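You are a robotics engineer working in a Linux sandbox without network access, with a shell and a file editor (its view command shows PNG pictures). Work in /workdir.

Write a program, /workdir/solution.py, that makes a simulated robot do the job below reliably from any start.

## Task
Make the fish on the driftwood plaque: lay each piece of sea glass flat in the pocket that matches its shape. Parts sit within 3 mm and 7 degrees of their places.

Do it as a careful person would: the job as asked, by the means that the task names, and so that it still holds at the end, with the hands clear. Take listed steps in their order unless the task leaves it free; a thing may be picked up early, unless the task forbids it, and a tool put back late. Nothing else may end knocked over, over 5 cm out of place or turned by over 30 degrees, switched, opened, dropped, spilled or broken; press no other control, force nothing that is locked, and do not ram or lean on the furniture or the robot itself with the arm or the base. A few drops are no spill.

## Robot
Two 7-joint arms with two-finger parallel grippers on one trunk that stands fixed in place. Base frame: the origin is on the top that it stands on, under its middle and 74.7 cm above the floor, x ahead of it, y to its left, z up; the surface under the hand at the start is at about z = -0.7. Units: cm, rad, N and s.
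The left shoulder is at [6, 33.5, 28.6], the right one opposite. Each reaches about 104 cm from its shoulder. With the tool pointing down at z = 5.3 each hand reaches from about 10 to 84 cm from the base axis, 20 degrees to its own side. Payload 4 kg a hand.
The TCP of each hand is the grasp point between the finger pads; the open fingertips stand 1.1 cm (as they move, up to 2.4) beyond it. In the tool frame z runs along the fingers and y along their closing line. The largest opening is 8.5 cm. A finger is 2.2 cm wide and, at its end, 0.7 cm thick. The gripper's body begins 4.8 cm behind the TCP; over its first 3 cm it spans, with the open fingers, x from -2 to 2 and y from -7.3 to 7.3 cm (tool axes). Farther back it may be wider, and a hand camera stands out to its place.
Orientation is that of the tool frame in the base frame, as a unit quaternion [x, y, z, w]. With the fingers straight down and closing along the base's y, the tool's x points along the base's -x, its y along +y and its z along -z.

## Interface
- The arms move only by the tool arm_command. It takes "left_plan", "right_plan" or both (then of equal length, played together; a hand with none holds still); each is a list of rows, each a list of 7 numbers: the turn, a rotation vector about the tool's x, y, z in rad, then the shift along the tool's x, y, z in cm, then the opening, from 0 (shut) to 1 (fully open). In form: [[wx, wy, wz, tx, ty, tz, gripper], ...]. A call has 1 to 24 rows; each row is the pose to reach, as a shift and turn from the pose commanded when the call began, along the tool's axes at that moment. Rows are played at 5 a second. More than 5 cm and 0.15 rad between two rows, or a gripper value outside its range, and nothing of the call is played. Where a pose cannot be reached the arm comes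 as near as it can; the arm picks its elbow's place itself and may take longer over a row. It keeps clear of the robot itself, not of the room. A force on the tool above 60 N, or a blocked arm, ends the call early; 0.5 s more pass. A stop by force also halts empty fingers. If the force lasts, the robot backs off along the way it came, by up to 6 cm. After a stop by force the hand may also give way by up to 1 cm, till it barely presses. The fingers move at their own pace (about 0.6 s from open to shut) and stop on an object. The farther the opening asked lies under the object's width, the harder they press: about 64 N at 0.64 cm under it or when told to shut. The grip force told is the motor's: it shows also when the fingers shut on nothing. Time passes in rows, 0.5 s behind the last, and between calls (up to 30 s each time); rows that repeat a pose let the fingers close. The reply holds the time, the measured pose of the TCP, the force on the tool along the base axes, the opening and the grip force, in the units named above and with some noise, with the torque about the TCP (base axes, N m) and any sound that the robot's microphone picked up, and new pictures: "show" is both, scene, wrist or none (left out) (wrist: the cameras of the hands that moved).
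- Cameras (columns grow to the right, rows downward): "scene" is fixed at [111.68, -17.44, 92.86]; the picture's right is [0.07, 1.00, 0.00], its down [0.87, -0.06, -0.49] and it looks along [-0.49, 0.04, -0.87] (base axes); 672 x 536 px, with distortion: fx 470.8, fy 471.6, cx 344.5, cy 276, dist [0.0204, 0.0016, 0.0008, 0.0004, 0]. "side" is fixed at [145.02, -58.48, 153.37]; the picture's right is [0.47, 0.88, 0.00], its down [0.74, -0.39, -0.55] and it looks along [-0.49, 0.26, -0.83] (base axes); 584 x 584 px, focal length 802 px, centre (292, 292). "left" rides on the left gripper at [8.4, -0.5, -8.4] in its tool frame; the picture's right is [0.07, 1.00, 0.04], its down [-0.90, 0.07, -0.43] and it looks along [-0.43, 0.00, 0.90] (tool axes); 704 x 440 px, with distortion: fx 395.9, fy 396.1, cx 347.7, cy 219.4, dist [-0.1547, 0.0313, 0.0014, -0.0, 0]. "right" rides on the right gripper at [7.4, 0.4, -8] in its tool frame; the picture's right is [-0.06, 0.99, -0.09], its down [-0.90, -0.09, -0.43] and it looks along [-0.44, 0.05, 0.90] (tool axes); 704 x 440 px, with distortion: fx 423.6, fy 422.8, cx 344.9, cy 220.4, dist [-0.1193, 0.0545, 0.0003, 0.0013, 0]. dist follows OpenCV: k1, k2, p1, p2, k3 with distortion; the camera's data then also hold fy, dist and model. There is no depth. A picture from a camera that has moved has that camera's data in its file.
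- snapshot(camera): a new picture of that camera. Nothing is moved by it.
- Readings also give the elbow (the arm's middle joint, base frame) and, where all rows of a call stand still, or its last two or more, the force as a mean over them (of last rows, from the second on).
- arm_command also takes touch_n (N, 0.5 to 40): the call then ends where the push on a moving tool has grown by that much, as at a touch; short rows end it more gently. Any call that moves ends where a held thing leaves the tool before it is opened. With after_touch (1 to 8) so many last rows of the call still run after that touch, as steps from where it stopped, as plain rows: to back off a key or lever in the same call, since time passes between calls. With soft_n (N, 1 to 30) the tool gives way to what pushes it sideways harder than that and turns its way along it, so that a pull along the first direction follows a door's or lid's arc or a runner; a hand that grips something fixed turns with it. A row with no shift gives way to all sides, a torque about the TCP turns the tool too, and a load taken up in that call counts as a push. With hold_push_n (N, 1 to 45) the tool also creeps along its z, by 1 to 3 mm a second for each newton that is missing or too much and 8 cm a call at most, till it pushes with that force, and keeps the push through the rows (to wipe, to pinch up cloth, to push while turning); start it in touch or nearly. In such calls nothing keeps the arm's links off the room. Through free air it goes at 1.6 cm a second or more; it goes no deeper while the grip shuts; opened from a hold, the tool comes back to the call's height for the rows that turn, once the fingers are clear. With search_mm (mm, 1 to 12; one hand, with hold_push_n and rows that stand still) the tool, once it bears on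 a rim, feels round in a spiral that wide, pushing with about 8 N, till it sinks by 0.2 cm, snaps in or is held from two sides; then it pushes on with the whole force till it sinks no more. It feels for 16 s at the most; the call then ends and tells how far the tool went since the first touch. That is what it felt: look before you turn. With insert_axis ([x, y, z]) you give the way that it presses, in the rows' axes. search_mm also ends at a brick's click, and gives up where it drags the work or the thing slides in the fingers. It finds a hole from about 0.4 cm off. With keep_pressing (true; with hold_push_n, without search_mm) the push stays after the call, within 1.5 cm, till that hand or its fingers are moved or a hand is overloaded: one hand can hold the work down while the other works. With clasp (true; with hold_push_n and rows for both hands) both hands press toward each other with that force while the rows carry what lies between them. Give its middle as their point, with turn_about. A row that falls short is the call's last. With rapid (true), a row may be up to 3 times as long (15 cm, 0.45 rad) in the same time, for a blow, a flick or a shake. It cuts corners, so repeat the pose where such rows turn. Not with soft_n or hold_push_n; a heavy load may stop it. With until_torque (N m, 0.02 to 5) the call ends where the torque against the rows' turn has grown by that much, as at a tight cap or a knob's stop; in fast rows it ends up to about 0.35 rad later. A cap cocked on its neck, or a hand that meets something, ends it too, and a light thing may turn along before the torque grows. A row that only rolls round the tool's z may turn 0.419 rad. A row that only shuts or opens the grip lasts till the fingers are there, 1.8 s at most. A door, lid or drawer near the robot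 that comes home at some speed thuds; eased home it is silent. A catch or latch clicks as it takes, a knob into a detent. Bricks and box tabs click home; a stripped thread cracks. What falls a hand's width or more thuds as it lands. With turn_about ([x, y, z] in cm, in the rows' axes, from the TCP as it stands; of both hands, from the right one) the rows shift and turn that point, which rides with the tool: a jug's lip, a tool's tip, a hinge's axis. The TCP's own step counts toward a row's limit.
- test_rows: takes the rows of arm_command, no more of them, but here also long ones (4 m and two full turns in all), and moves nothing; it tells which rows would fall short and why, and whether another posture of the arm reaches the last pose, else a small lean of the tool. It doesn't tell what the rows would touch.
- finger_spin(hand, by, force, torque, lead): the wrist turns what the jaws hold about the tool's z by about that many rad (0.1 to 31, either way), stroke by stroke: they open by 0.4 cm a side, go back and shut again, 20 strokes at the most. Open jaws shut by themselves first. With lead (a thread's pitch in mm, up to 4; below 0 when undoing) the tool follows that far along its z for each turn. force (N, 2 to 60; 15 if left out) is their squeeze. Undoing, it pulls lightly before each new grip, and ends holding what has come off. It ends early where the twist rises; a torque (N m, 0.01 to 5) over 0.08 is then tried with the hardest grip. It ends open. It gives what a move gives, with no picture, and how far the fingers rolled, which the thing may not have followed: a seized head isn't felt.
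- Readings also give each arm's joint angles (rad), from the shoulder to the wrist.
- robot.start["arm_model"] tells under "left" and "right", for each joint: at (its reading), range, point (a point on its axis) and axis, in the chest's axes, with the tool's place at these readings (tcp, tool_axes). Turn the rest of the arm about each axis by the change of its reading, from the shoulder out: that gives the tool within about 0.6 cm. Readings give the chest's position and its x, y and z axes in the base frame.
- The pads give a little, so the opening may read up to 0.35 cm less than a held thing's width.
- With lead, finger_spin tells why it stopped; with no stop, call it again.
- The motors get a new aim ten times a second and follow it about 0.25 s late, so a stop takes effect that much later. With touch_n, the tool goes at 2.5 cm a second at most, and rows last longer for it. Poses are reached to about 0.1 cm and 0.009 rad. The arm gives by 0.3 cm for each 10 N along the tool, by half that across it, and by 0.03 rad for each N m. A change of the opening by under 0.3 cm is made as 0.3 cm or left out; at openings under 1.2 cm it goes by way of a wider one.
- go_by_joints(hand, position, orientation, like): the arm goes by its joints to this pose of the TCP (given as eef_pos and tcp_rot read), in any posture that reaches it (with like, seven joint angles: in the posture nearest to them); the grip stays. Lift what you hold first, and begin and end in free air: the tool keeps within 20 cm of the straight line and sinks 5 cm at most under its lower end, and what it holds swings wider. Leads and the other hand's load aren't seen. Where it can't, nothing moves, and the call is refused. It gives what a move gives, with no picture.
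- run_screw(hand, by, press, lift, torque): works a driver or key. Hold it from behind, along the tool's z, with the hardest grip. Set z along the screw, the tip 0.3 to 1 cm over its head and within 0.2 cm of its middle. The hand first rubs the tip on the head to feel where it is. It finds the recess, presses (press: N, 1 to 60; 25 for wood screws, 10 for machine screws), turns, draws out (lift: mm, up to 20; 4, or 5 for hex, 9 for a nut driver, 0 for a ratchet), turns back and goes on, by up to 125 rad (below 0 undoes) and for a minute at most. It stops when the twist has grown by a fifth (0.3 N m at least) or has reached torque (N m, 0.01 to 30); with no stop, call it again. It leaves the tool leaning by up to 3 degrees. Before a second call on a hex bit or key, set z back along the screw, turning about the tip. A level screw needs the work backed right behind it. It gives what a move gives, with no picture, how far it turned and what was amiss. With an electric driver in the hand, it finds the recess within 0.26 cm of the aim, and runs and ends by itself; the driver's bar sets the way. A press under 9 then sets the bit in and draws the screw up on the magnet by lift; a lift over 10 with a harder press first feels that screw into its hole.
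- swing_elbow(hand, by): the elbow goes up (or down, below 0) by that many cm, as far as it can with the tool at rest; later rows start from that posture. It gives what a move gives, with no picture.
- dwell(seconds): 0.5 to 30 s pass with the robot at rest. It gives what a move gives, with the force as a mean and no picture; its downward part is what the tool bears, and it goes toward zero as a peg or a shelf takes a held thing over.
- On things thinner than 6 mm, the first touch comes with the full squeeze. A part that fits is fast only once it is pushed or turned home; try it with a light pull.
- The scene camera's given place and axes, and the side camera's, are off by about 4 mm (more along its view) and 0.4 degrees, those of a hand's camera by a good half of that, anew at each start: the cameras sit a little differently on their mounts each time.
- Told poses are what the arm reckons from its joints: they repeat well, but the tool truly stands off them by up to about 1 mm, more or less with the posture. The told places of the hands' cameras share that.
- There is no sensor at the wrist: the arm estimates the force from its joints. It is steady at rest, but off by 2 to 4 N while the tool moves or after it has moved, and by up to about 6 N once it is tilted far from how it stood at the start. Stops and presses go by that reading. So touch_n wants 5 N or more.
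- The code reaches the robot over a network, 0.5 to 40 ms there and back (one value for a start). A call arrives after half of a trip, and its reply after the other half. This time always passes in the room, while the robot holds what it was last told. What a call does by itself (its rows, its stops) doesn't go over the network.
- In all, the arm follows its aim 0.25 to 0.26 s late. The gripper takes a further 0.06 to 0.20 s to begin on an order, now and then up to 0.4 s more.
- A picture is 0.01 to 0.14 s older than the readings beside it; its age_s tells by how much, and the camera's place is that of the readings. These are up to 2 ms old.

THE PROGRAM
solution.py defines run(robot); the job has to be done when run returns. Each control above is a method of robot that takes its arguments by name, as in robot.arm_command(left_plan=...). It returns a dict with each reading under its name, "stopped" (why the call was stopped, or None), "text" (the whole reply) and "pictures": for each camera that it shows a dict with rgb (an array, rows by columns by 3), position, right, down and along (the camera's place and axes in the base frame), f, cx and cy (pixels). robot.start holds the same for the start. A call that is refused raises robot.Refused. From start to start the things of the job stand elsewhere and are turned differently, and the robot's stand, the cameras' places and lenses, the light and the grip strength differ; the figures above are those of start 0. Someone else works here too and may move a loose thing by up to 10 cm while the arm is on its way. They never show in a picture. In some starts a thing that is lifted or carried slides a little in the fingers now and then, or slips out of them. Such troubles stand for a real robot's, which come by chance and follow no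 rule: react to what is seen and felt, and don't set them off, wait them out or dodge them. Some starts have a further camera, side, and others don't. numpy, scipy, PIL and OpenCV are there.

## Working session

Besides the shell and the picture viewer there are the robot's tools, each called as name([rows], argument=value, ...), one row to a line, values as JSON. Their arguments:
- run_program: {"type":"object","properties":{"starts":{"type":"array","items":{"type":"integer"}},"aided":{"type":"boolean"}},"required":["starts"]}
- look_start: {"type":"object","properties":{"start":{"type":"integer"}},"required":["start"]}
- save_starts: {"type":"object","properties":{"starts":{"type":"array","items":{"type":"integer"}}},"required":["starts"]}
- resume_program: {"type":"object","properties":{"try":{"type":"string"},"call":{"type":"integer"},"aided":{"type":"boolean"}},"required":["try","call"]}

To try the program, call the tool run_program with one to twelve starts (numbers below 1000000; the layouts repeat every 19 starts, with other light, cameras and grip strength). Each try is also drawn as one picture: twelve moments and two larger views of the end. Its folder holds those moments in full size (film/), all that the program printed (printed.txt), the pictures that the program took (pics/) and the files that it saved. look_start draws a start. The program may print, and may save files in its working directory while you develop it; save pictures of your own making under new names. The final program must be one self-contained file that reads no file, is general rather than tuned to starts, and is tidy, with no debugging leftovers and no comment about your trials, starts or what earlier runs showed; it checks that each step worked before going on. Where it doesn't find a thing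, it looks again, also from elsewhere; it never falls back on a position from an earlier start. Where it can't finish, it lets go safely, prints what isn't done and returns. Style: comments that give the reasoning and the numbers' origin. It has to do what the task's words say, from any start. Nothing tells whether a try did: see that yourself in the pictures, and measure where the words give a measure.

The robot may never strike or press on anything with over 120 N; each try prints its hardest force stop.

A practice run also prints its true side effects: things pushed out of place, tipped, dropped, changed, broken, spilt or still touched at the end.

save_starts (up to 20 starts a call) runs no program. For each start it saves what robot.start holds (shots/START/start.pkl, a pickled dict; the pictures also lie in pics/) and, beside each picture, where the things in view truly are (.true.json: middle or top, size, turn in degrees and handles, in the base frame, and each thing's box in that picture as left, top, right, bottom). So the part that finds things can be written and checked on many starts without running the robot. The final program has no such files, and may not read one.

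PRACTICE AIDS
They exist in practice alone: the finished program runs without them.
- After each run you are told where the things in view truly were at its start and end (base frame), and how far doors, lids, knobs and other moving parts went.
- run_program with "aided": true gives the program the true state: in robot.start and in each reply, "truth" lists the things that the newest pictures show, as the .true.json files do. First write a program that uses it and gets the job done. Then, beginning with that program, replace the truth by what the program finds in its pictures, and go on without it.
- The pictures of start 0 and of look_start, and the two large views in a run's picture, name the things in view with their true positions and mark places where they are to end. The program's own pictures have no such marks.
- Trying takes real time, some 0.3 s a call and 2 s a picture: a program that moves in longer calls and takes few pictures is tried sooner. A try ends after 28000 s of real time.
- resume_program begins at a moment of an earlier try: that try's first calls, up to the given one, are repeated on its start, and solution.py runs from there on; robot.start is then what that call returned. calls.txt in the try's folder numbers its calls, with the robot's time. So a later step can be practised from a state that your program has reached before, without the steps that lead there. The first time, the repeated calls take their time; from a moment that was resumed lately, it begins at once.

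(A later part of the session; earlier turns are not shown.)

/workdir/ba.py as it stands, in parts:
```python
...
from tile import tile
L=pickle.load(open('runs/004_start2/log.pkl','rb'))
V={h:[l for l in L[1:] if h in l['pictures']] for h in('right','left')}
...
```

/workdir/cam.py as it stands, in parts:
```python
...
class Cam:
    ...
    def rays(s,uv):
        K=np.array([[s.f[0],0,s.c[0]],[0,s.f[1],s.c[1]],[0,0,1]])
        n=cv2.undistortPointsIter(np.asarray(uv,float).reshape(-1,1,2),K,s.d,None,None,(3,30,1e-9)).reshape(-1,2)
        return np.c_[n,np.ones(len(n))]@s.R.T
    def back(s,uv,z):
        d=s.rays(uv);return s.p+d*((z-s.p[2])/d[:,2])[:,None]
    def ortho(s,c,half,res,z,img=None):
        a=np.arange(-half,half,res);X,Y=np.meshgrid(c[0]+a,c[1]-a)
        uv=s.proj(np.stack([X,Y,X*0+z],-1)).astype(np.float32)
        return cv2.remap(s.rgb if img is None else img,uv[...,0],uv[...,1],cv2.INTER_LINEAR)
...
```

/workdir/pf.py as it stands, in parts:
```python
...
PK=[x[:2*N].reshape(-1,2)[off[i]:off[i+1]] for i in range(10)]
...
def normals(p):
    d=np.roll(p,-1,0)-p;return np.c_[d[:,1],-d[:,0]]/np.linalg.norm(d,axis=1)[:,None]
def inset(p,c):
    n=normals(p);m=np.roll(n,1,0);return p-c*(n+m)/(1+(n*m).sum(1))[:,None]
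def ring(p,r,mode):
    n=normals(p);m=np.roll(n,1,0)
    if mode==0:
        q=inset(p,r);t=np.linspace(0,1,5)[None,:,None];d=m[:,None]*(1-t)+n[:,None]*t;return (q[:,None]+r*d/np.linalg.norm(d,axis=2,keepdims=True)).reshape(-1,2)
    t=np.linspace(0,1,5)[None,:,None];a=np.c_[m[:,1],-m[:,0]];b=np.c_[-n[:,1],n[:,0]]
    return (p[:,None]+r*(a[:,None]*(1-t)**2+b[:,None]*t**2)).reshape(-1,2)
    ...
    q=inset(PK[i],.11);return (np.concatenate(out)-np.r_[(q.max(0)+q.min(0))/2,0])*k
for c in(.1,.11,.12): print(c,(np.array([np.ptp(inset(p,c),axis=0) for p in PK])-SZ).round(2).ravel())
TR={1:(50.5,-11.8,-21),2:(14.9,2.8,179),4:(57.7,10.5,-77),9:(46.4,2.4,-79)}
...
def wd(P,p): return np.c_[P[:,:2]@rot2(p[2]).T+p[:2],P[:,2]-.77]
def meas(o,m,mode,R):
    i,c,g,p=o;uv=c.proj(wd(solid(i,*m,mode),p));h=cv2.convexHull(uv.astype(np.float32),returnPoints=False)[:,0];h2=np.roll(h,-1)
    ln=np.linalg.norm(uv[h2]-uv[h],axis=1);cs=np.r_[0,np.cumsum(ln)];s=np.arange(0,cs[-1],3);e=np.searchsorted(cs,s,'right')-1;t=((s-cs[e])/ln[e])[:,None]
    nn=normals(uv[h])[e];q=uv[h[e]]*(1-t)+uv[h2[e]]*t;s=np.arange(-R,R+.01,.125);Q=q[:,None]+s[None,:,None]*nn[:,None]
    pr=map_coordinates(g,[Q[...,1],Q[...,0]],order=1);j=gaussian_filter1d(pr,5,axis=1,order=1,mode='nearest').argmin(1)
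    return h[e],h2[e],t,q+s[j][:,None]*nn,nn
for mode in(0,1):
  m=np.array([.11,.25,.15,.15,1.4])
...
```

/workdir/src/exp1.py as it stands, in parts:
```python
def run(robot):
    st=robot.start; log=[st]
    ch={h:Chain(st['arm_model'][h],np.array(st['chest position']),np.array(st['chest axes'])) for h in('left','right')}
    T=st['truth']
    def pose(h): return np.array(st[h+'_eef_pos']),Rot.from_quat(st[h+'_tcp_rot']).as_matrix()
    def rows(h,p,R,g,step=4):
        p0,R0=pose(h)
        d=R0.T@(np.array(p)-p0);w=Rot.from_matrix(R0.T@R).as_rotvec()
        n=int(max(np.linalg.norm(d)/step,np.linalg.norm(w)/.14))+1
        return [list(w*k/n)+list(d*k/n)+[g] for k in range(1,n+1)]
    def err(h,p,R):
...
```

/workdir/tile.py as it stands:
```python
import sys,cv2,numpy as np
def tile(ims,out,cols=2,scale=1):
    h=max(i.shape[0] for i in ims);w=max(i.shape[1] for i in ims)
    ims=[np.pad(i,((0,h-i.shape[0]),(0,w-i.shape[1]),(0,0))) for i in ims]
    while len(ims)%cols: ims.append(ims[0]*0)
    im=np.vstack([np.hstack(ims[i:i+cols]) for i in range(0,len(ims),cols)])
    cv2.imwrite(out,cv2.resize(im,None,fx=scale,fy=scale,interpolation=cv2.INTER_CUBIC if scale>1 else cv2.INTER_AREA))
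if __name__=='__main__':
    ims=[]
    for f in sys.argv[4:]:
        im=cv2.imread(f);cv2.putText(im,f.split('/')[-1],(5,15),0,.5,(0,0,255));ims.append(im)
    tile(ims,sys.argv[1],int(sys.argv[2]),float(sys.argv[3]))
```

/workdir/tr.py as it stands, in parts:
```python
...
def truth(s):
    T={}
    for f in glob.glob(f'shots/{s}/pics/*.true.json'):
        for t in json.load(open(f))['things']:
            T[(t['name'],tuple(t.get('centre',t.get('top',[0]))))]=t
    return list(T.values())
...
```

```bash
cd /workdir; cat > pf2.py <<'E'
s=open('pf.py').read();exec(s[:s.index('for c in(.1')])
exec(s[s.index('TR={'):s.index('for mode in(0,1):')])
def solid(i,c,mode):
    q=ring(inset(PK[i],.08),.4,0);q=q-(q.max(0)+q.min(0))/2;return np.concatenate([np.c_[q,np.full(len(q),z)] for z in(0,1.4)])*k
knots=np.radians([-50,-35,-25,-18,-12,-8,-4,0,4,8,12,18,25,35,50])
y=np.r_[np.zeros(len(knots)),np.concatenate([o[3] for o in obs])];K=len(knots)
M=[meas(o,[0],0,6) for o in obs];S={i:solid(i,0,0) for i in TR}
def f(y):
    r=[];global PH;PH=[]
    for o,(a,b,t,uv,nn),p in zip(obs,M,y[K:].reshape(-1,3)):
        P=S[o[0]];X=wd(P[a]*(1-t)+P[b]*t,p);n3=np.cross(o[1].rays(uv+np.c_[-nn[:,1],nn[:,0]]),o[1].rays(uv));n3/=np.linalg.norm(n3,axis=1)[:,None]
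        ph=np.arcsin(n3[:,2]);PH.append(ph)
        r.append((((X-o[1].p)*n3).sum(1)-np.interp(ph,knots,y[:K])*k)*26)
    pp=y[K:].reshape(-1,3);ii=np.array([o[0] for o in obs])
    return np.r_[np.concatenate(r),np.concatenate([(pp[ii==i]-pp[ii==i].mean(0))[:,:2].ravel()*20 for i in TR]),np.diff(y[:K])]
s=least_squares(f,y,loss='soft_l1',f_scale=.3,max_nfev=25);y=s.x;PH=np.concatenate(PH);r=s.fun[:len(PH)]
for a,b in zip(knots,y):m=abs(PH-a)<.05;print(round(np.degrees(a)),round(b,3),m.sum(),r[m].std().round(2) if m.any() else '', 'bevel .25:',round(.25*(np.cos(a)+abs(np.sin(a))-1),3))
print(np.median(abs(r)),s.cost)
pp=y[K:].reshape(-1,3)*[1,1,57.3];ii=np.array([o[0] for o in obs])
for i in TR:print(pp[ii==i].mean(0).round(2),pp[ii==i].std(0).round(3))
E
python3 pf2.py
```

```text
-50 0.099 0  bevel .25: 0.102
-35 0.099 0  bevel .25: 0.098
-25 0.099 62 0.2 bevel .25: 0.082
-18 0.077 352 0.27 bevel .25: 0.065
-12 0.052 198 0.88 bevel .25: 0.047
-8 0.14 171 1.27 bevel .25: 0.032
-4 0.122 216 0.93 bevel .25: 0.017
0 0.042 487 0.84 bevel .25: 0.0
4 0.062 156 0.76 bevel .25: 0.017
8 0.081 161 0.66 bevel .25: 0.032
12 0.095 95 0.46 bevel .25: 0.047
18 0.089 202 0.7 bevel .25: 0.065
25 0.065 168 0.68 bevel .25: 0.082
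35 0.061 265 0.16 bevel .25: 0.098
50 0.064 0  bevel .25: 0.102
0.21765603518334628 221.07260250828202
[ 50.55 -11.79 -20.79] [0.026 0.024 0.092]
[ 14.95   2.81 178.75] [0.02  0.017 0.042]
[ 57.72  10.54 -77.09] [0.022 0.02  0.156]
[ 46.35   2.42 -79.25] [0.022 0.033 0.194]
```

```bash
cd /workdir; cat > gr.py <<'E'
s=open('pf.py').read();exec(s[:s.index('for c in(.1')])
im=np.full((1000,1700,3),255,np.uint8);U=lambda p:(np.asarray(p)*[55,-55]+[870,500]).astype(np.int32)
O=[ring(inset(p,.08),.4,0) for p in PK]
def sep(a,b):
    n=np.r_[normals(a),-normals(b)];return ((b@n.T).min(0)-(a@n.T).max(0)).max()
for i,p in enumerate(PK):
    cv2.polylines(im,[U(O[i])],True,(0,0,0),2);core=inset(p,.48);m=cv2.moments(O[i].astype(np.float32));c=np.array([m['m10'],m['m01']])/m['m00']
    for e,n in enumerate(normals(p)):
        t=np.array([-n[1],n[0]]);a,b=core[e]@t,core[(e+1)%len(p)]@t;v=core[(core@n).argmin()];w=np.ptp(core@n)+.8
        ins=min(v@t-a,b-v@t);sk=np.degrees(np.arctan2(max(0,-ins),w))
        if sk>17: continue
        ca=np.clip(v@t,a,b);mid=(ca+v@t)/2;fr=max(0,.6-abs(ca-v@t)/2);x=np.clip(c@t,mid-fr,mid+fr)
        F=[np.array([t*(x+dx)+n*(y0+sg*dy) for dx,dy in[(-1.1*sg,0),(-1.1*sg,.9),(1.1*sg,.9),(1.1*sg,0)]]) for y0,sg in((core[e]@n+.4,1),(v@n-.4,-1))]
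        cl={j:round(float(min(sep(f,O[j]) for f in F)),2) for j in range(10) if j!=i}
        print(i,e,'w %.2f inside %.2f skew %.0f off %.2f'%(w,ins,sk,x-c@t),{j:d for j,d in cl.items() if d<.5})
        col=(0,160,0) if sk==0 else (0,140,255) if sk<8 else (0,0,255)
        for f in F:cv2.polylines(im,[U(f)],True,col)
        cv2.line(im,U(F[0].mean(0)),U(F[1].mean(0)),col);cv2.putText(im,f'{i}.{e}',U(F[0].mean(0)),0,.6,col,2)
cv2.imwrite('v/a.png',cv2.resize(im,None,fx=.8,fy=.8,interpolation=cv2.INTER_AREA))
E
python3 gr.py
```

```text
0 0 w 4.54 inside 0.70 skew 0 off -0.47 {1: -0.06}
0 1 w 4.96 inside -0.18 skew 2 off 0.00 {1: -0.4}
0 2 w 4.99 inside 0.56 skew 0 off -0.12 {}
0 3 w 4.43 inside 1.14 skew 0 off 0.23 {1: -0.6}
0 4 w 5.40 inside 0.55 skew 0 off -0.09 {1: -0.29}
0 5 w 5.02 inside 0.84 skew 0 off 0.14 {}
1 0 w 3.11 inside 0.69 skew 0 off -1.17 {0: -0.41, 2: 0.05}
1 1 w 5.97 inside -0.38 skew 4 off -0.42 {}
1 2 w 3.21 inside -0.00 skew 0 off 1.52 {0: -0.01, 2: -0.33}
1 3 w 5.77 inside 0.92 skew 0 off 0.00 {}
2 0 w 3.65 inside -1.08 skew 17 off 1.25 {1: -0.35, 3: -0.54}
2 1 w 2.98 inside -0.39 skew 7 off 1.81 {1: 0.18, 3: -0.17}
2 2 w 5.93 inside 0.97 skew 0 off 0.00 {8: 0.4}
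2 3 w 2.98 inside 0.41 skew 0 off -1.41 {1: 0.17, 3: -0.29}
2 4 w 5.96 inside -0.78 skew 7 off -0.64 {1: 0.25, 8: 0.46}
3 0 w 5.27 inside 1.05 skew 0 off 0.00 {2: 0.37, 7: 0.31}
3 1 w 3.37 inside -0.19 skew 3 off -1.43 {2: -0.48, 4: 0.22}
3 2 w 5.52 inside 0.31 skew 0 off 0.20 {}
3 3 w 3.24 inside 0.83 skew 0 off 0.91 {2: -0.27, 4: -0.17}
4 0 w 3.89 inside 1.51 skew 0 off 0.00 {3: 0.2, 5: 0.17, 6: 0.22}
4 1 w 3.83 inside 0.48 skew 0 off -0.32 {}
4 2 w 4.24 inside -0.31 skew 4 off 0.55 {3: -0.33, 5: 0.02, 6: 0.46}
4 3 w 3.54 inside 1.38 skew 0 off 0.00 {}
5 1 w 3.04 inside 0.02 skew 0 off -0.75 {}
5 3 w 2.86 inside 0.89 skew 0 off 0.31 {}
6 0 w 2.85 inside -0.36 skew 7 off 0.71 {}
6 3 w 2.56 inside 1.10 skew 0 off 0.00 {}
7 1 w 3.26 inside -0.57 skew 10 off -0.85 {3: 0.1}
7 2 w 4.29 inside -0.90 skew 12 off 0.00 {3: 0.01}
7 3 w 2.87 inside 1.45 skew 0 off 0.00 {}
7 4 w 5.10 inside -0.10 skew 1 off -0.26 {}
8 0 w 3.86 inside -0.11 skew 2 off 0.25 {}
8 1 w 2.87 inside -0.07 skew 1 off -0.72 {2: 0.47}
8 2 w 3.63 inside -0.03 skew 0 off 0.00 {}
8 3 w 2.71 inside 0.80 skew 0 off 0.29 {2: -0.0}
9 0 w 2.49 inside 0.45 skew 0 off 0.00 {}
9 2 w 2.47 inside 0.50 skew 0 off 0.00 {}
9 4 w 3.19 inside -0.43 skew 8 off 0.13 {}
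```

View /workdir/v/a.png

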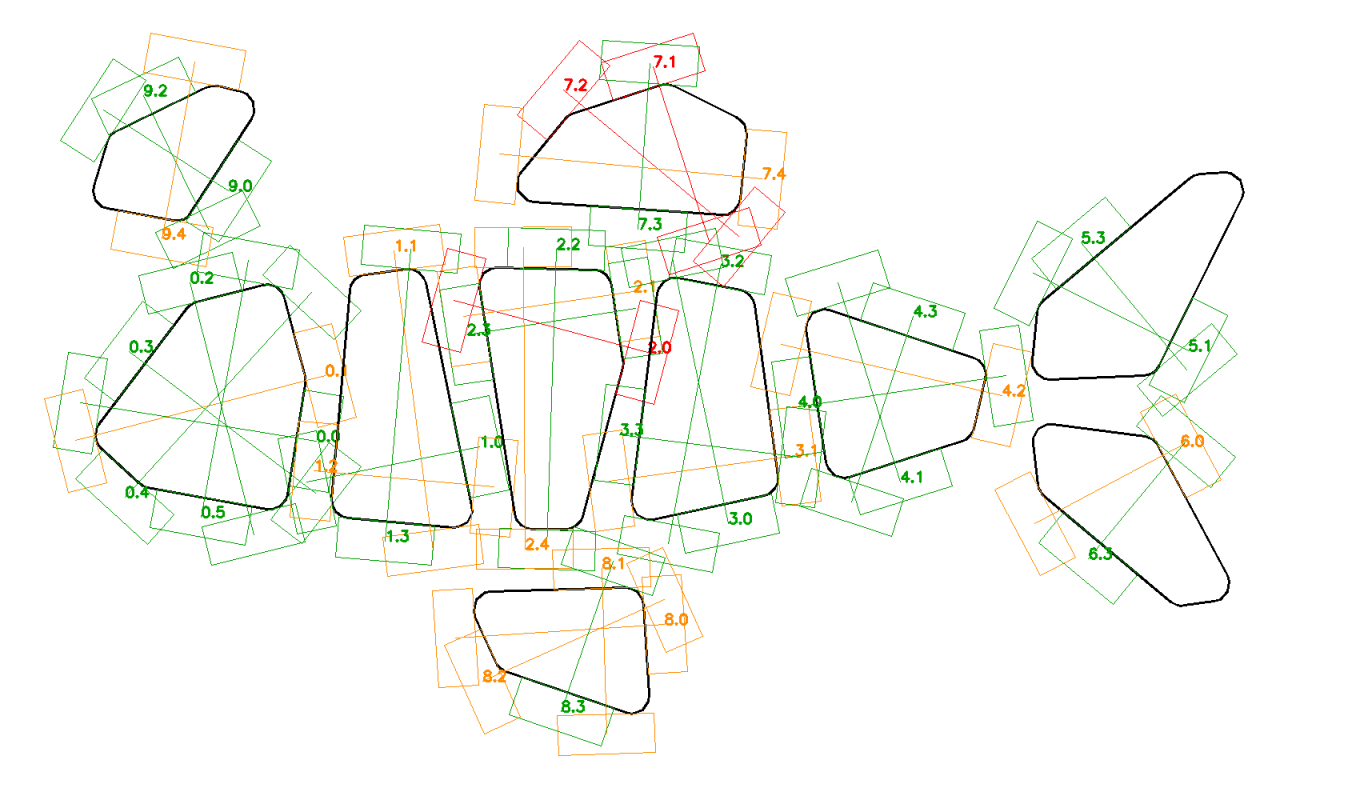

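```bash
cd /workdir; cat > ch.py <<'E'
import pickle,tr
from cam import *
from tile import tile
B=np.array([[1,-1,0],[1,1,-2]])/np.array([[2**.5],[6**.5]])
ims=[];pl=np.full((700,700,3),255,np.uint8);cols=[(160,160,0),(0,220,0),(255,150,50),(0,200,200),(200,0,150),(0,100,0),(200,0,0),(20,70,120),(0,130,255),(180,130,255)]
import json
noise=[]
for s in range(20):
    d=pickle.load(open(f'shots/{s}/start.pkl','rb'));T=tr.truth(s);pq=[t for t in T if 'plaque' in t['name']][0];k=pq['size'][0]/32
    SZ=np.array([[4.8,5.097],[3.192,5.892],[3.251,5.971],[3.32,5.484],[4.083,3.802],[4.82,4.699],[4.418,4.147],[5.224,2.96],[4.004,2.854],[3.643,3.055]])
    for cn,p in d['pictures'].items():
        c=Cam(p);g=np.log(cv2.GaussianBlur(c.rgb.astype(np.float32),(0,0),.8)+15);ch=(g@B.T).astype(np.float32)
        noise.append((np.median(abs(ch-cv2.blur(ch,(9,9))))*1.5,(c.rgb>252).any(2).mean()))
        for t in json.load(open(f'shots/{s}/pics/000_{cn}.true.json'))['things']:
            if 'glass' not in t['name']:continue
            i=np.linalg.norm(SZ-np.array(t['size'][:2])/k,axis=1).argmin();o=c.ortho(t['centre'],5,.25,t['centre'][2],ch)
            if (o==0).any():continue
            v=np.median(o[18:22,18:22],(0,1))-np.median(o,(0,1));cv2.circle(pl,tuple((v*600+350).astype(int)),3,cols[i],-1)
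        if (s,cn) in[(0,'scene'),(8,'scene'),(10,'scene'),(16,'scene'),(4,'side')]:
            o=c.ortho(pq['centre'],25,.5,0,ch);v=ch-np.median(o,(0,1));ims.append(((v@B)[...,::-1]*500+128).clip(0,255).astype(np.uint8)[:536])
for r in(.05,.1,.2):cv2.circle(pl,(350,350),int(r*600),(0,0,0))
tile(ims+[pl[80:616]],'v/a.png',3,.85);print(np.percentile(noise,[10,50,90,100],axis=0))
E
python3 ch.py
```

```text
[[0.00180441 0.        ]
 [0.00257372 0.        ]
 [0.00406358 0.01319238]
 [0.00553858 0.18378507]]
```

View /workdir/v/a.png

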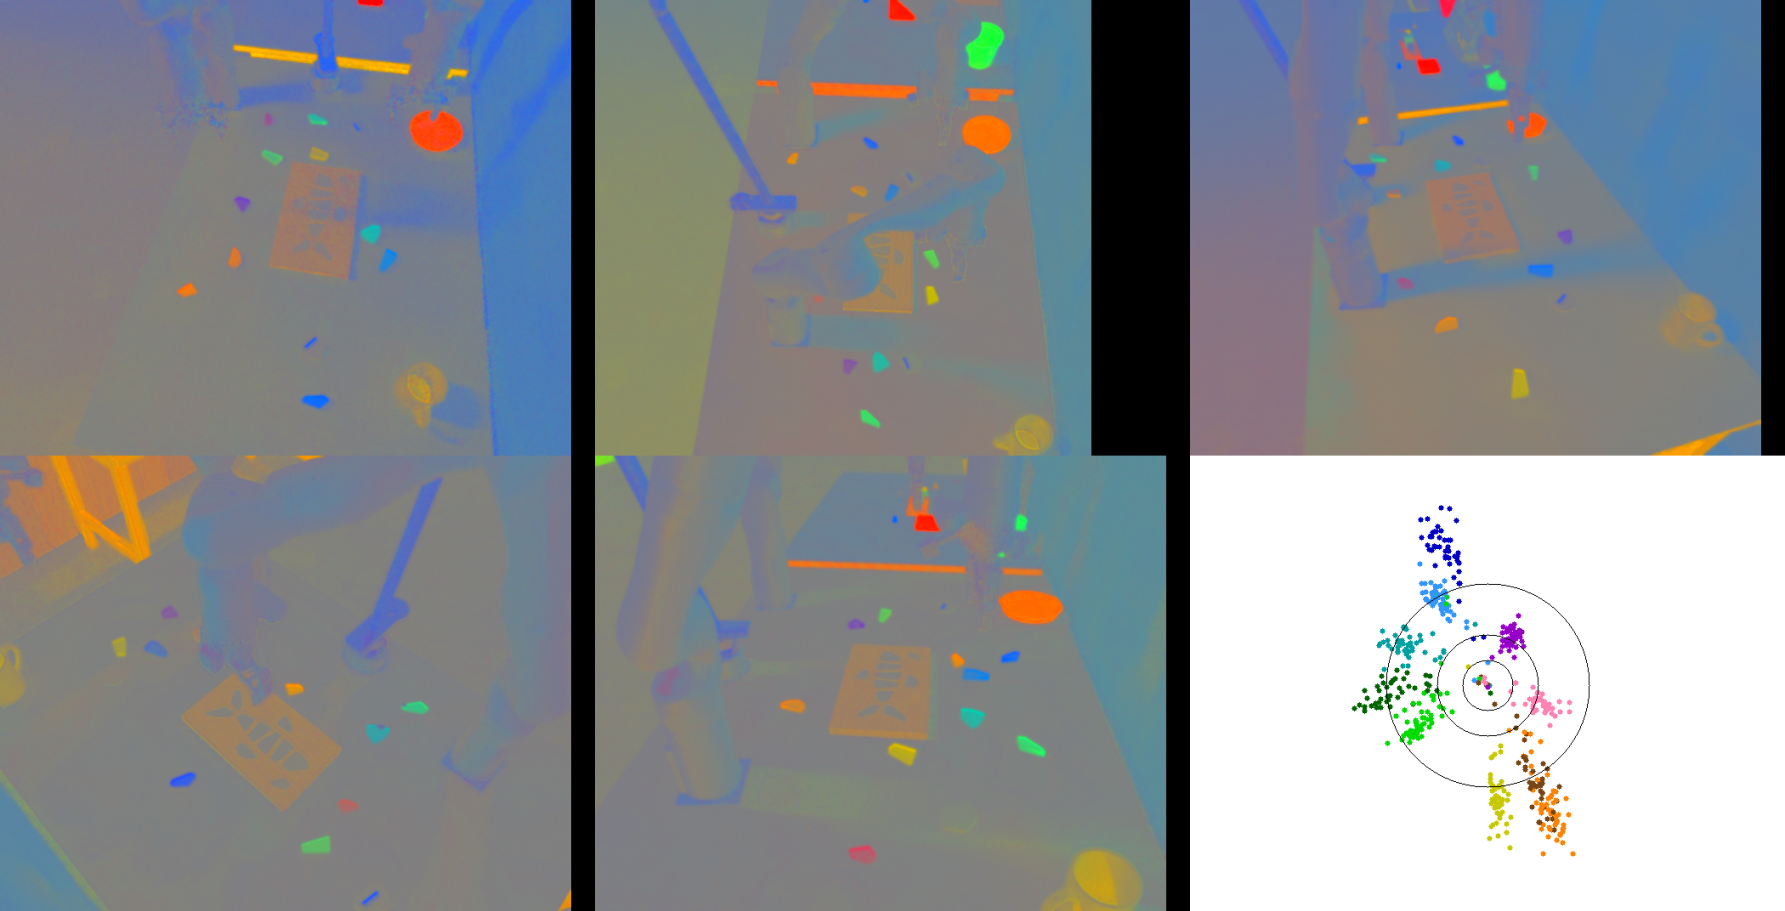

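```bash
cd /workdir; cat > src/a_head.py <<'E'
"""Lay the ten pieces of sea glass in the pockets of the driftwood fish plaque.

A pocket is only 0.8 mm wider than its piece on each side, while a hand camera's told place is off
by 2 mm or more. So both hand cameras are first calibrated on the empty plaque. Then each piece is
found by its tint, told from the others by its outline, gripped, measured again between the fingers,
lined up with the pocket as the same camera sees it, and lowered till the arm feels the floor. A
piece that can't be taken upright by a hand that also reaches its pocket is first moved to a free
spot. Units: cm, rad, N. A pose is a 4 x 4 matrix, in the base frame unless its name says otherwise.
"""
import itertools
from dataclasses import dataclass

import cv2
import numpy as np
from scipy.ndimage import gaussian_filter1d
from scipy.optimize import least_squares
from scipy.sparse.csgraph import dijkstra
from scipy.spatial.distance import cdist
from scipy.spatial.transform import Rotation

# ---------------------------------------------------------------------------------------------
# The fish's design
# ---------------------------------------------------------------------------------------------

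# Rims of the pockets, anticlockwise, from the middle of the top of a plaque 32 cm long; traced from
# hand-camera pictures. Plaque and glass come in one common scale, which is measured on the spot.
POCKETS = {
@POCKETS@
}
NAMES = list(POCKETS)
RIMS = [np.array(rim) for rim in POCKETS.values()]
PLAQUE_HALF = np.array([16.0, 9.62])
PLAQUE_OUTLINE = PLAQUE_HALF * [[-1, -1], [1, -1], [1, 1], [-1, 1]]
PLAQUE_HEIGHT = 2.04
POCKET_DEPTH = 0.5
GLASS_HEIGHT = 1.4
PLAY = 0.08           # between a piece and the wall of its pocket
CORNER = 0.4          # radius of a piece's corners
BEVEL = 0.07          # worn edges put the visible outline this far inside the true one

X_AXIS, Y_AXIS, Z_AXIS = np.eye(3)


class Setback(Exception):
    """A step did not work out; the caller may try another way."""


# ---------------------------------------------------------------------------------------------
# Geometry
# ---------------------------------------------------------------------------------------------

def length(vectors):
    return np.linalg.norm(vectors, axis=-1)


def unit(vectors):
    return vectors / np.maximum(length(vectors), 1e-9)[..., None]


def wrap(angle):
    return (angle + np.pi) % (2 * np.pi) - np.pi


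def compass(count):
    """Evenly spread directions in the plane."""
    angles = np.arange(count) * 2 * np.pi / count
    return np.column_stack([np.cos(angles), np.sin(angles)])


def at_height(points, z):
    points = np.asarray(points, float)
    return np.concatenate([points, np.full(points.shape[:-1] + (1,), z)], -1)


def turn(axis, angle):
    """Rotation matrix about one axis, or a stack of them for many angles."""
    cross = np.cross(np.eye(3), unit(axis))
    angle = np.asarray(angle, float)[..., None, None]
    return np.eye(3) + np.sin(angle) * cross + (1 - np.cos(angle)) * (cross @ cross)


def make_pose(rot, place):
    pose = np.eye(4)
    pose[:3, :3], pose[:3, 3] = rot, place
    return pose


def flat_pose(place, yaw=0.0):
    return make_pose(turn(Z_AXIS, yaw), place)


def step_pose(step):
    """The pose for six numbers: a shift, then a rotation vector."""
    return make_pose(Rotation.from_rotvec(step[3:]).as_matrix(), step[:3])


def step_between(start, end):
    """The six numbers that lead from one pose to another, in the first one's axes."""
    change = np.linalg.inv(start) @ end
    return np.concatenate([change[:3, 3], Rotation.from_matrix(change[:3, :3]).as_rotvec()])


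def raised(pose, by):
    return flat_pose(by * Z_AXIS) @ pose


def yaw_of(pose):
    return np.arctan2(pose[1, 0], pose[0, 0])


def tilt_of(pose):
    return np.arccos(np.clip(pose[2, 2], -1, 1))


def apply(pose, points):
    return points @ pose[:3, :3].T + pose[:3, 3]


def footprint(pose, polygon):
    """Plan view of a polygon that lies in a pose's xy plane."""
    return apply(pose, at_height(polygon, 0))[..., :2]


def normals(polygon):
    """Outward normals of an anticlockwise polygon's sides."""
    sides = np.roll(polygon, -1, 0) - polygon
    return unit(np.column_stack([sides[:, 1], -sides[:, 0]]))


def inset(polygon, by):
    after = normals(polygon)
    before = np.roll(after, 1, 0)
    return polygon - by * (after + before) / (1 + (after * before).sum(1))[:, None]


def rounded(core, radius):
    """A polygon grown by a radius, with five points to each corner."""
    after = normals(core)
    share = np.linspace(0, 1, 5)[:, None]
    arcs = unit(np.roll(after, 1, 0)[:, None] * (1 - share) + after[:, None] * share)
    return (core[:, None] + radius * arcs).reshape(-1, 2)


def centroid(polygon):
    moments = cv2.moments(polygon.astype(np.float32))
    return np.array([moments["m10"], moments["m01"]]) / moments["m00"]


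def separation(first, second):
    """Gap between two convex polygons, below zero where they overlap."""
    ways = np.vstack([normals(first), normals(second)])
    a, b = first @ ways.T, second @ ways.T
    return max((b.min(0) - a.max(0)).max(), (a.min(0) - b.max(0)).max())


def along_sides(polygon, spacing):
    """Points on a polygon's sides, 3 mm clear of its blunt corners, and their outward normals."""
    points, outward = [], []
    for start, end, normal in zip(polygon, np.roll(polygon, -1, 0), normals(polygon)):
        for way in np.arange(0.3, length(end - start) - 0.3, spacing):
            points.append(start + way * unit(end - start))
            outward.append(normal)
    return np.array(points), np.array(outward)


E
cat > src/b_view.py <<'E'
# ---------------------------------------------------------------------------------------------
# Pictures
# ---------------------------------------------------------------------------------------------

class View:
    """A picture and its camera.

    Colours are taken as logarithms: shade then changes mostly `light`, and glass shifts `tint` by
    the same amount whatever lies behind it and whatever the camera's colour cast is.
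    """

    def __init__(self, picture, correction=np.eye(4)):
        axes = np.column_stack([picture["right"], picture["down"], picture["along"]])
        self.told = make_pose(Rotation.from_matrix(axes).as_matrix(), picture["position"])
        self.pose = self.told @ correction
        self.focal = np.array([picture["f"], picture.get("fy", picture["f"])], float)
        self.centre = np.array([picture["cx"], picture["cy"]], float)
        self.lens = np.array(picture.get("dist", np.zeros(5)), float)
        # The 15 grey levels added keep the grain of black parts from blowing up.
        colour = np.log(cv2.GaussianBlur(np.asarray(picture["rgb"], np.float32), (0, 0), 0.7) + 15)
        self.light = colour.mean(2)
        self.tint = colour @ unit(np.float32([[1, -1, 0], [1, 1, -2]])).T
        self.hidden = np.zeros(self.light.shape, np.uint8)

    def project(self, points):
        local = (points - self.pose[:3, 3]) @ self.pose[:3, :3]
        depth = np.maximum(local[..., 2], 1e-3)
        x, y = local[..., 0] / depth, local[..., 1] / depth
        # No lens here sees past 1.5 focal lengths off its axis; beyond, the polynomial would fold back.
        beyond = np.maximum(np.hypot(x, y) / 1.5, 1)
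        x, y = x / beyond, y / beyond
        k1, k2, p1, p2, k3 = self.lens
        r2 = x * x + y * y
        gain = 1 + r2 * (k1 + r2 * (k2 + r2 * k3))
        bent = np.stack([x * gain + 2 * p1 * x * y + p2 * (r2 + 2 * x * x),
                         y * gain + 2 * p2 * x * y + p1 * (r2 + 2 * y * y)], -1)
        return bent * np.minimum(beyond, 10)[..., None] * self.focal + self.centre

    def on_plane(self, pixels, z):
        """Where the rays through these pixels meet the level z."""
        plain = ((np.asarray(pixels, float) - self.centre) / self.focal).reshape(-1, 1, 2)
        rays = at_height(cv2.undistortPoints(plain, np.eye(3), self.lens)[:, 0], 1) @ self.pose[:3, :3].T
        return self.pose[:3, 3] + rays * ((z - self.pose[2, 3]) / np.minimum(rays[:, 2:], -1e-3))

    def zoom(self, point):
        """Pixels to a centimetre at a point."""
        return self.focal[0] / max((point - self.pose[:3, 3]) @ self.pose[:3, 2], 1.0)

    def shows(self, pixels):
        """Whether pixels lie in the picture and aren't marked as hidden."""
        return sample(self.hidden, pixels, 255) == 0

    def hide(self, points, margin=0.0):
        """Mark what lies behind a convex body, and within a margin (cm) of it."""
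        hull = cv2.convexHull(self.project(points).astype(np.int32))
        cv2.fillConvexPoly(self.hidden, hull, 255)
        cv2.polylines(self.hidden, [hull], True, 255, 1 + int(2 * margin * self.zoom(points.mean(0))))

    def hide_spheres(self, centres, radii):
        for centre, radius in zip(centres, radii):
            if (centre - self.pose[:3, 3]) @ self.pose[:3, 2] > radius:
                ray = unit(centre - self.pose[:3, 3])
                across = unit(np.cross(ray, self.pose[:3, 0]))
                self.hide(centre + radius * compass(12) @ [across, np.cross(ray, across)])


def sample(image, pixels, outside=np.nan):
    """An image's values between its pixels."""
    grid = np.asarray(pixels, np.float32)
    values = cv2.remap(image, grid.reshape(len(grid), -1, 2), None, cv2.INTER_LINEAR,
                       borderValue=(outside,) * 4)
    return values.reshape(grid.shape[:-1] + image.shape[2:])


def plan_grid(middle, half, cell):
    """Points of a square plan; the first index runs along y, the second along x."""
    ticks = np.arange(-round(half / cell), round(half / cell) + 1) * cell
    return np.stack(np.meshgrid(middle[0] + ticks, middle[1] + ticks), -1)


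def find_edges(view, image, pixels, ways, reach, least, falling=False):
    """Search along `ways` for the farthest sharp step within `reach` pixels of each pixel.

    A step must change the image by `least` a pixel, downward if `falling`. Returns the pixels of
    the steps, where one was found, and where the picture allowed a search at all.
    """
    offsets = np.arange(-reach - 1, reach + 1.01, 0.25)
    lines = pixels[:, None] + offsets[:, None] * ways[:, None]
    visible = view.shows(lines).all(1)
    slope = 4 * gaussian_filter1d(np.nan_to_num(sample(image, lines)), 2.5, order=1, mode="nearest")
    slope = -slope if falling else np.abs(slope)
    before, middle, after = slope[:, 3:-5], slope[:, 4:-4], slope[:, 5:-3]
    # Sharpening rings a strong step with weak ones, so a step must also reach a share of the strongest.
    peaks = (middle > before) & (middle >= after) & (middle > np.maximum(least, 0.25 * middle.max(1))[:, None])
    at = np.arange(len(pixels)), peaks.shape[1] - 1 - peaks[:, ::-1].argmax(1)
    bend = np.minimum(before[at] - 2 * middle[at] + after[at], -1e-9)
    offset = offsets[4:-4][at[1]] + 0.25 * np.clip((before[at] - after[at]) / (2 * bend), -1, 1)
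    return pixels + offset[:, None] * ways, visible & peaks.any(1), visible


@dataclass
class Fit:
    pose: np.ndarray
    agreement: float        # share of the visible outline at which the picture has an edge
    visible: float          # share of the outline that is in view


def fit_outline(view, guess, doubt, outline, reaches, tolerance):
    """Shift and turn a body till its outline lies on the picture's edges.

    `doubt` says how far off each of the six numbers of the guess may be, in the body's axes.
    outline(pose, reach) gives points of the body, their normals in the picture, their weights
    (1 / pixels) and what find_edges found for them. The search narrows through `reaches` (cm).
    """
    zoom = view.zoom(guess[:3, 3])
    step = np.zeros(6)
    for reach in np.maximum(np.multiply(reaches, zoom), 2.0):
        points, ways, weights, (edges, found, visible) = outline(guess @ step_pose(step), reach)
        for _ in range(4):
            miss, *probes = [((view.project(apply(guess @ step_pose(step + probe), points)) - edges) * ways).sum(1)
                             for probe in 1e-4 * np.eye(7, 6, -1)]
            slopes = (np.array(probes) - miss) / 1e-4
            trust = found * weights ** 2 / (1 + (4 * miss / reach) ** 2)     # stray edges count little
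            stiffness = np.diag(1 / np.square(doubt))
            step -= np.linalg.solve(slopes * trust @ slopes.T + stiffness, slopes @ (trust * miss) + stiffness @ step)
    agrees = found & (np.abs(miss) < max(tolerance * zoom, 1.0))
    return Fit(guess @ step_pose(step), weights[agrees].sum() / max(weights[visible].sum(), 1e-9), visible.mean())


# ---------------------------------------------------------------------------------------------
# The plaque
# ---------------------------------------------------------------------------------------------

def match_plaque(views, middle, half, cell, yaws, scales, empty):
    """Slide the pattern of pale pockets in dark wood over plan views. Returns score, pose, scale."""
    grid = plan_grid(middle, half + 23, cell)       # 23 cm holds the largest plaque's corners
    blur = 1.2 / cell                               # about the width of the wood between two pockets
    plan, seen = 0, 0
    for view in views:
        pixels = view.project(at_height(grid, middle[2]))
        shown = view.shows(pixels).astype(np.float32)
        light = sample(view.light, pixels, 0) * shown
        around = cv2.GaussianBlur(light, (0, 0), blur) / (cv2.GaussianBlur(shown, (0, 0), blur) + 1e-6)
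        plan, seen = plan + np.tanh((light - around) / 0.15) * shown, seen + shown
    plan = plan / np.maximum(seen, 1)
    size = round(23 / cell)
    best = (-np.inf, None, None)
    for yaw, scale in itertools.product(yaws, scales):
        pattern = np.full((2 * size + 1,) * 2, 255, np.uint8)
        for polygon, shade in [(PLAQUE_OUTLINE, 0)] + [(RIMS[index], 255) for index in empty]:
            corners = footprint(flat_pose([size, size, 0], yaw), inset(polygon * scale / cell, 0.5))
            cv2.fillConvexPoly(pattern, np.int32(corners * 16), shade, cv2.LINE_AA, 4)
        pattern = np.float32(pattern) - cv2.GaussianBlur(np.float32(pattern), (0, 0), blur)
        _, score, _, (x, y) = cv2.minMaxLoc(cv2.matchTemplate(plan, pattern / np.abs(pattern).sum(), cv2.TM_CCORR))
        if score > best[0]:
            best = (score, flat_pose(at_height(grid[y + size, x + size], middle[2]), yaw), scale)
    return best


def search_plaque(views, middle, half, scales, empty):
    """Find the plaque within `half` cm of a point, first coarsely, then to about 2 mm."""
    _, pose, scale = match_plaque(views, middle, half, 0.5, np.radians(np.arange(0, 360, 5)), scales, empty)
    finer = scale * np.linspace(0.96, 1.04, 9) if len(scales) > 1 else scales
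    return match_plaque(views, pose[:3, 3], 1.5, 0.2, yaw_of(pose) + np.radians(np.arange(-4, 5)), finer, empty)


def fit_plaque(view, guess, scale, empty, doubt, reaches, focus=None):
    """Fit the rims of the empty pockets and the plaque's border; pocket `focus` counts most.

    Walls and cast shadows give further edges beyond a rim, so the search starts on the wood and
    takes the first step, bright or dark. The wood's grain stays under 0.02 a pixel.
    """
    border, outward = along_sides(PLAQUE_OUTLINE * scale, 0.7)
    parts = [(border, -outward, 1.0)]
    parts += [(*along_sides(RIMS[index] * scale, 0.2), 2.5 if index == focus else 1.0) for index in empty]
    pivot = flat_pose(at_height([0, 0] if focus is None else centroid(RIMS[focus]) * scale, 0))
    points = at_height(np.vstack([part[0] for part in parts]), 0) - pivot[:3, 3]
    to_wood = at_height(np.vstack([part[1] for part in parts]), 0)
    weights = np.concatenate([np.full(len(part[0]), part[2]) for part in parts])

    def outline(pose, reach):
        pixels = view.project(apply(pose, points))
        along = unit(view.project(apply(pose, points + 0.05 * np.cross(Z_AXIS, to_wood))) - pixels)
        ways = np.column_stack([-along[:, 1], along[:, 0]])
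        return points, ways, weights, find_edges(view, view.light, pixels, ways, reach, 0.03)

    fit = fit_outline(view, guess @ pivot, doubt, outline, reaches, 0.04)
    return Fit(fit.pose @ np.linalg.inv(pivot), fit.agreement, fit.visible)


def solve_mounts(sightings, scale):
    """Find the errors of the cameras' mounts, and the plaque's true pose and scale.

    A sighting is (hand's number, the camera's told pose, the plaque's pose in the camera, were it
    of the given scale). All must put the plaque in one place. Also returns each one's misfit (cm).
    """
    marks = at_height(PLAQUE_OUTLINE * 0.6, 0)
    first = sightings[0][1] @ sightings[0][2]

    def misses(values):
        true = apply(flat_pose(values[:3], values[3]), marks * values[4])
        mounts = values[5:].reshape(2, 6)
        return np.array([apply(told @ step_pose(mounts[hand]), apply(seen, marks) * values[4]) - true
                         for hand, told, seen in sightings])

    # Told poses scatter by 0.4 mm with the posture; mounts are off by some 2.5 mm and 0.25 degrees.
    mount_doubt = np.tile(np.repeat([0.25, 0.0045], 3), 2)
    start = np.concatenate([first[:3, 3], [yaw_of(first), 1], np.zeros(12)])
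    values = least_squares(lambda v: np.append(misses(v) / 0.06, v[5:] / mount_doubt), start, loss="soft_l1").x
    return ([step_pose(mount) for mount in values[5:].reshape(2, 6)], flat_pose(values[:3], values[3]),
            scale * values[4], length(misses(values)).mean(1))


# ---------------------------------------------------------------------------------------------
# The glass
# ---------------------------------------------------------------------------------------------

class Shape:
    """One piece. Its frame has the plaque's axes when it is home, and lies mid-piece."""

    def __init__(self, index, scale):
        self.index, self.name = index, NAMES[index]
        self.height, self.radius = GLASS_HEIGHT * scale, CORNER * scale
        middle = centroid(RIMS[index])
        self.core = (inset(RIMS[index], PLAY + CORNER) - middle) * scale
        self.outline = rounded(self.core, self.radius)
        seen = rounded(self.core, self.radius - BEVEL * scale)
        self.solid = np.vstack([at_height(seen, -self.height / 2), at_height(seen, self.height / 2)])
        self.home = flat_pose(at_height(middle * scale, self.height / 2 - POCKET_DEPTH * scale))


@dataclass(eq=False)
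class Piece:
    """A piece as last seen."""
    shape: Shape
    pose: np.ndarray
    hue: np.ndarray         # the direction in which it shifts the tint
    agreement: float
    zoom: float             # of the picture that showed it


def fit_glass(view, shape, hue, guess, doubt, reaches):
    """Fit a piece's silhouette to where its tint ends."""
    image = view.tint @ np.float32(hue)

    def outline(pose, reach):
        corners = view.project(apply(pose, shape.solid))
        hull = cv2.convexHull(np.float32(corners), returnPoints=False)[:, 0]
        ends = np.roll(hull, -1)
        way = np.append(0, np.cumsum(length(corners[ends] - corners[hull])))
        side, share = np.divmod(np.interp(np.arange(120) / 120 * way[-1], way, np.arange(len(way))), 1)
        side = np.minimum(side.astype(int), len(hull) - 1)
        points = shape.solid[hull[side]] * (1 - share[:, None]) + shape.solid[ends[side]] * share[:, None]
        ways = normals(corners[hull])[side]
        # A side seen at under 13 degrees mirrors the table, and its outline is three times less sure.
        rays = points - apply(np.linalg.inv(pose), view.pose[:3, 3])
        slant = np.abs(unit(np.cross(rays, shape.solid[ends[side]] - shape.solid[hull[side]]))[:, 2])
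        edges = find_edges(view, image, view.project(apply(pose, points)), ways, reach, 0.008, falling=True)
        return points, ways, np.interp(slant, [0.2, 0.3], [0.25, 0.75]), edges

    return fit_outline(view, guess, doubt, outline, reaches, 0.07)


def tinted_blobs(view, z):
    """Convex patches, of a piece's size at the level z, whose tint ends sharply all round.

    The table's own tint drifts with light and shade by as much as pale glass differs from it, so
    all thresholds are tried along twelve hues. Returns (hue, outlines at its thresholds) for each.
    """
    found = []
    for number, hue in enumerate(np.float32(compass(12))):
        image = cv2.GaussianBlur(view.tint @ hue, (0, 0), 0.8)
        for level in np.arange(np.percentile(image[::4, ::4], 30) + 0.02, image.max(), 0.025)[:20]:
            for contour in cv2.findContours(np.uint8(image > level), cv2.RETR_LIST, cv2.CHAIN_APPROX_NONE)[0]:
                if not 20 < len(contour) < 900:
                    continue
                hull = cv2.convexHull(contour)[:, 0]
                area = cv2.contourArea(contour)
                if area < max(30, 0.85 * cv2.contourArea(hull)):
                    continue
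                middle = centroid(hull)
                # The pieces show 6 to 21 square cm, less at a slant or when partly hidden.
                if not 3 < area / view.zoom(view.on_plane(middle, z)[0]) ** 2 < 32:
                    continue
                out = 3 * unit(contour[:, 0] - middle)
                contrast = np.percentile(np.nan_to_num(sample(image, contour[:, 0] - out)
                                                       - sample(image, contour[:, 0] + out)), 30)
                if contrast > 0.035 and view.shows(middle[None])[0]:
                    found.append((contrast, number, middle, hull))
    blobs = []
    while found:
        _, number, middle, hull = max(found, key=lambda blob: blob[0])
        same = [length(blob[2] - middle) < 0.5 * np.sqrt(cv2.contourArea(hull)) for blob in found]
        blobs.append((compass(12)[number], [blob[3] for blob in itertools.compress(found, same) if blob[1] == number]))
        found = [blob for blob, taken in zip(found, same) if not taken]
    return blobs


def recognise(view, hue, outlines, shapes, ground):
    """The piece, lying flat at the level `ground`, whose silhouette explains a blob best."""
    ways = compass(32)
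    spans = np.array([(outline @ ways.T).max(0) for outline in outlines])
    middle = view.on_plane(centroid(outlines[0]), ground + shapes[0].height / 2)[0]
    yaws = np.radians(np.arange(0, 360, 4))
    guesses = []
    for shape in shapes:
        pixels = view.project(shape.solid @ turn(Z_AXIS, -yaws) + middle)
        # Compare how far blob and silhouette extend in each direction, less what a shift explains.
        miss = spans[:, None] - (pixels @ ways.T).max(1)
        shift = miss @ ways * 2 / len(ways)
        error = (miss - shift @ ways.T).std(2) + 0.5 * np.abs(miss.mean(2))
        best = error.min(0)
        for at in np.flatnonzero((best <= np.roll(best, 1)) & (best < np.roll(best, -1))):
            place = view.on_plane(view.project(middle) + shift[error[:, at].argmin(), at], middle[2])[0]
            guesses.append((best[at], shape, flat_pose(place, yaws[at])))
    pieces = []
    for error, shape, guess in sorted(guesses, key=lambda guess: guess[0])[:4]:
        fit = fit_glass(view, shape, hue, guess, [0.5, 0.5, 0.01, 0.002, 0.002, 0.2], [0.3, 0.15, 0.12])
        agreement = fit.agreement * min(1.0, fit.visible + 0.2)
        pieces.append((agreement - error / view.zoom(middle), Piece(shape, fit.pose, hue, agreement, view.zoom(middle))))
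    return max(pieces, key=lambda piece: piece[0])[1]


E
python3 - <<'E'
import pickle,numpy as np,sys
x,off=pickle.load(open('ba.pkl','rb'));N=off[-1]
names=["head","front slice","middle slice","rear slice","tail root","upper tail fin","lower tail fin","back fin","belly fin","bubble"]
def txt(V): return "\n".join(f'    "{n}": {[tuple(p) for p in V[off[i]:off[i+1]].round(2).tolist()]},' for i,n in enumerate(names))
V=x[:2*N].reshape(-1,2)
head=open('src/a_head.py').read()
exec(head.replace('@POCKETS@',txt(V))+open('src/b_view.py').read())
L=pickle.load(open('runs/004_start2/log.pkl','rb'))
pts=[];keep=PLAQUE_OUTLINE
for hi,h in enumerate(('right','left')):
  for l in [l for l in L[1:] if h in l['pictures']][:9]:
    v=View(l['pictures'][h],step_pose(x[2*N+2+10*hi:][:6]));PLAQUE_OUTLINE=keep*5
    f=fit_plaque(v,flat_pose([32.2,-4.1,1.377],np.radians(-88)),1.05,range(10),[1,1,1,.02,.02,.05],[.3,.15,.1])
    b,o=along_sides(keep*1.05,.5);px=v.project(apply(f.pose,at_height(b,0)));w=unit(v.project(apply(f.pose,at_height(b-o*.1,0)))-px)
    e,ok,_=find_edges(v,v.light,px,w,6,.03);ok&=~((px[:,1]>270)&((px[:,0]<240)|(px[:,0]>470)))
    v.pose=np.linalg.inv(f.pose)@v.pose;pts.append(np.c_[v.on_plane(e,0)[:,:2]/1.05,o][ok])
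P=np.vstack(pts)
def r(y): return (footprint(flat_pose([y[0],y[1],0],y[2]),P[:,:2])*P[:,2:]).sum(1)-abs(P[:,2:])@y[3:]
s=least_squares(r,[0,0,0,16,9.6],loss='cauchy',f_scale=.01);print(s.x,np.median(abs(s.fun)),len(P),(abs(s.fun)>.04).mean())
y=s.x;V=footprint(flat_pose([y[0],y[1],0],y[2]),V)*16/y[3];print(txt(V),y[4]*16/y[3])
open('src/a_head.py','w').write(head.replace('@POCKETS@',txt(V)).replace('9.62]','%.2f]'%(y[4]*16/y[3])))
E
```

```text
[ 1.63961567e-02 -2.21618502e-02 -4.05245850e-03  1.60168913e+01
  9.63347949e+00] 0.013817476000806295 1483 0.11867835468644639
    "head": [(-9.27, -2.63), (-8.76, 0.46), (-9.36, 2.82), (-11.49, 2.29), (-13.87, -0.82), (-12.59, -2.01)],
    "front slice": [(-4.87, -3.03), (-6.11, 3.11), (-7.87, 2.89), (-8.39, -2.71)],
    "middle slice": [(-2.58, -3.02), (-1.54, 0.79), (-1.86, 3.0), (-5.05, 3.11), (-4.12, -3.02)],
    "rear slice": [(-1.61, -2.94), (2.01, -2.19), (1.39, 2.48), (-0.88, 2.92)],
    "tail root": [(2.34, 2.33), (2.97, -2.03), (6.33, -0.98), (6.77, 0.85)],
    "upper tail fin": [(7.51, 0.31), (10.47, 0.42), (12.87, 5.22), (11.31, 5.12), (7.72, 2.15)],
    "lower tail fin": [(12.45, -4.62), (10.46, -0.85), (7.51, -0.43), (7.72, -2.18), (10.89, -4.84)],
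    "back fin": [(1.3, 6.31), (-0.6, 7.26), (-2.88, 6.54), (-4.61, 4.49), (1.08, 4.06)],
    "belly fin": [(-0.95, -7.43), (-1.14, -4.18), (-5.38, -4.29), (-4.54, -6.18)],
    "bubble": [(-11.54, 3.96), (-9.61, 6.93), (-10.95, 7.26), (-13.33, 6.13), (-13.87, 4.4)], 9.623320100652439
```

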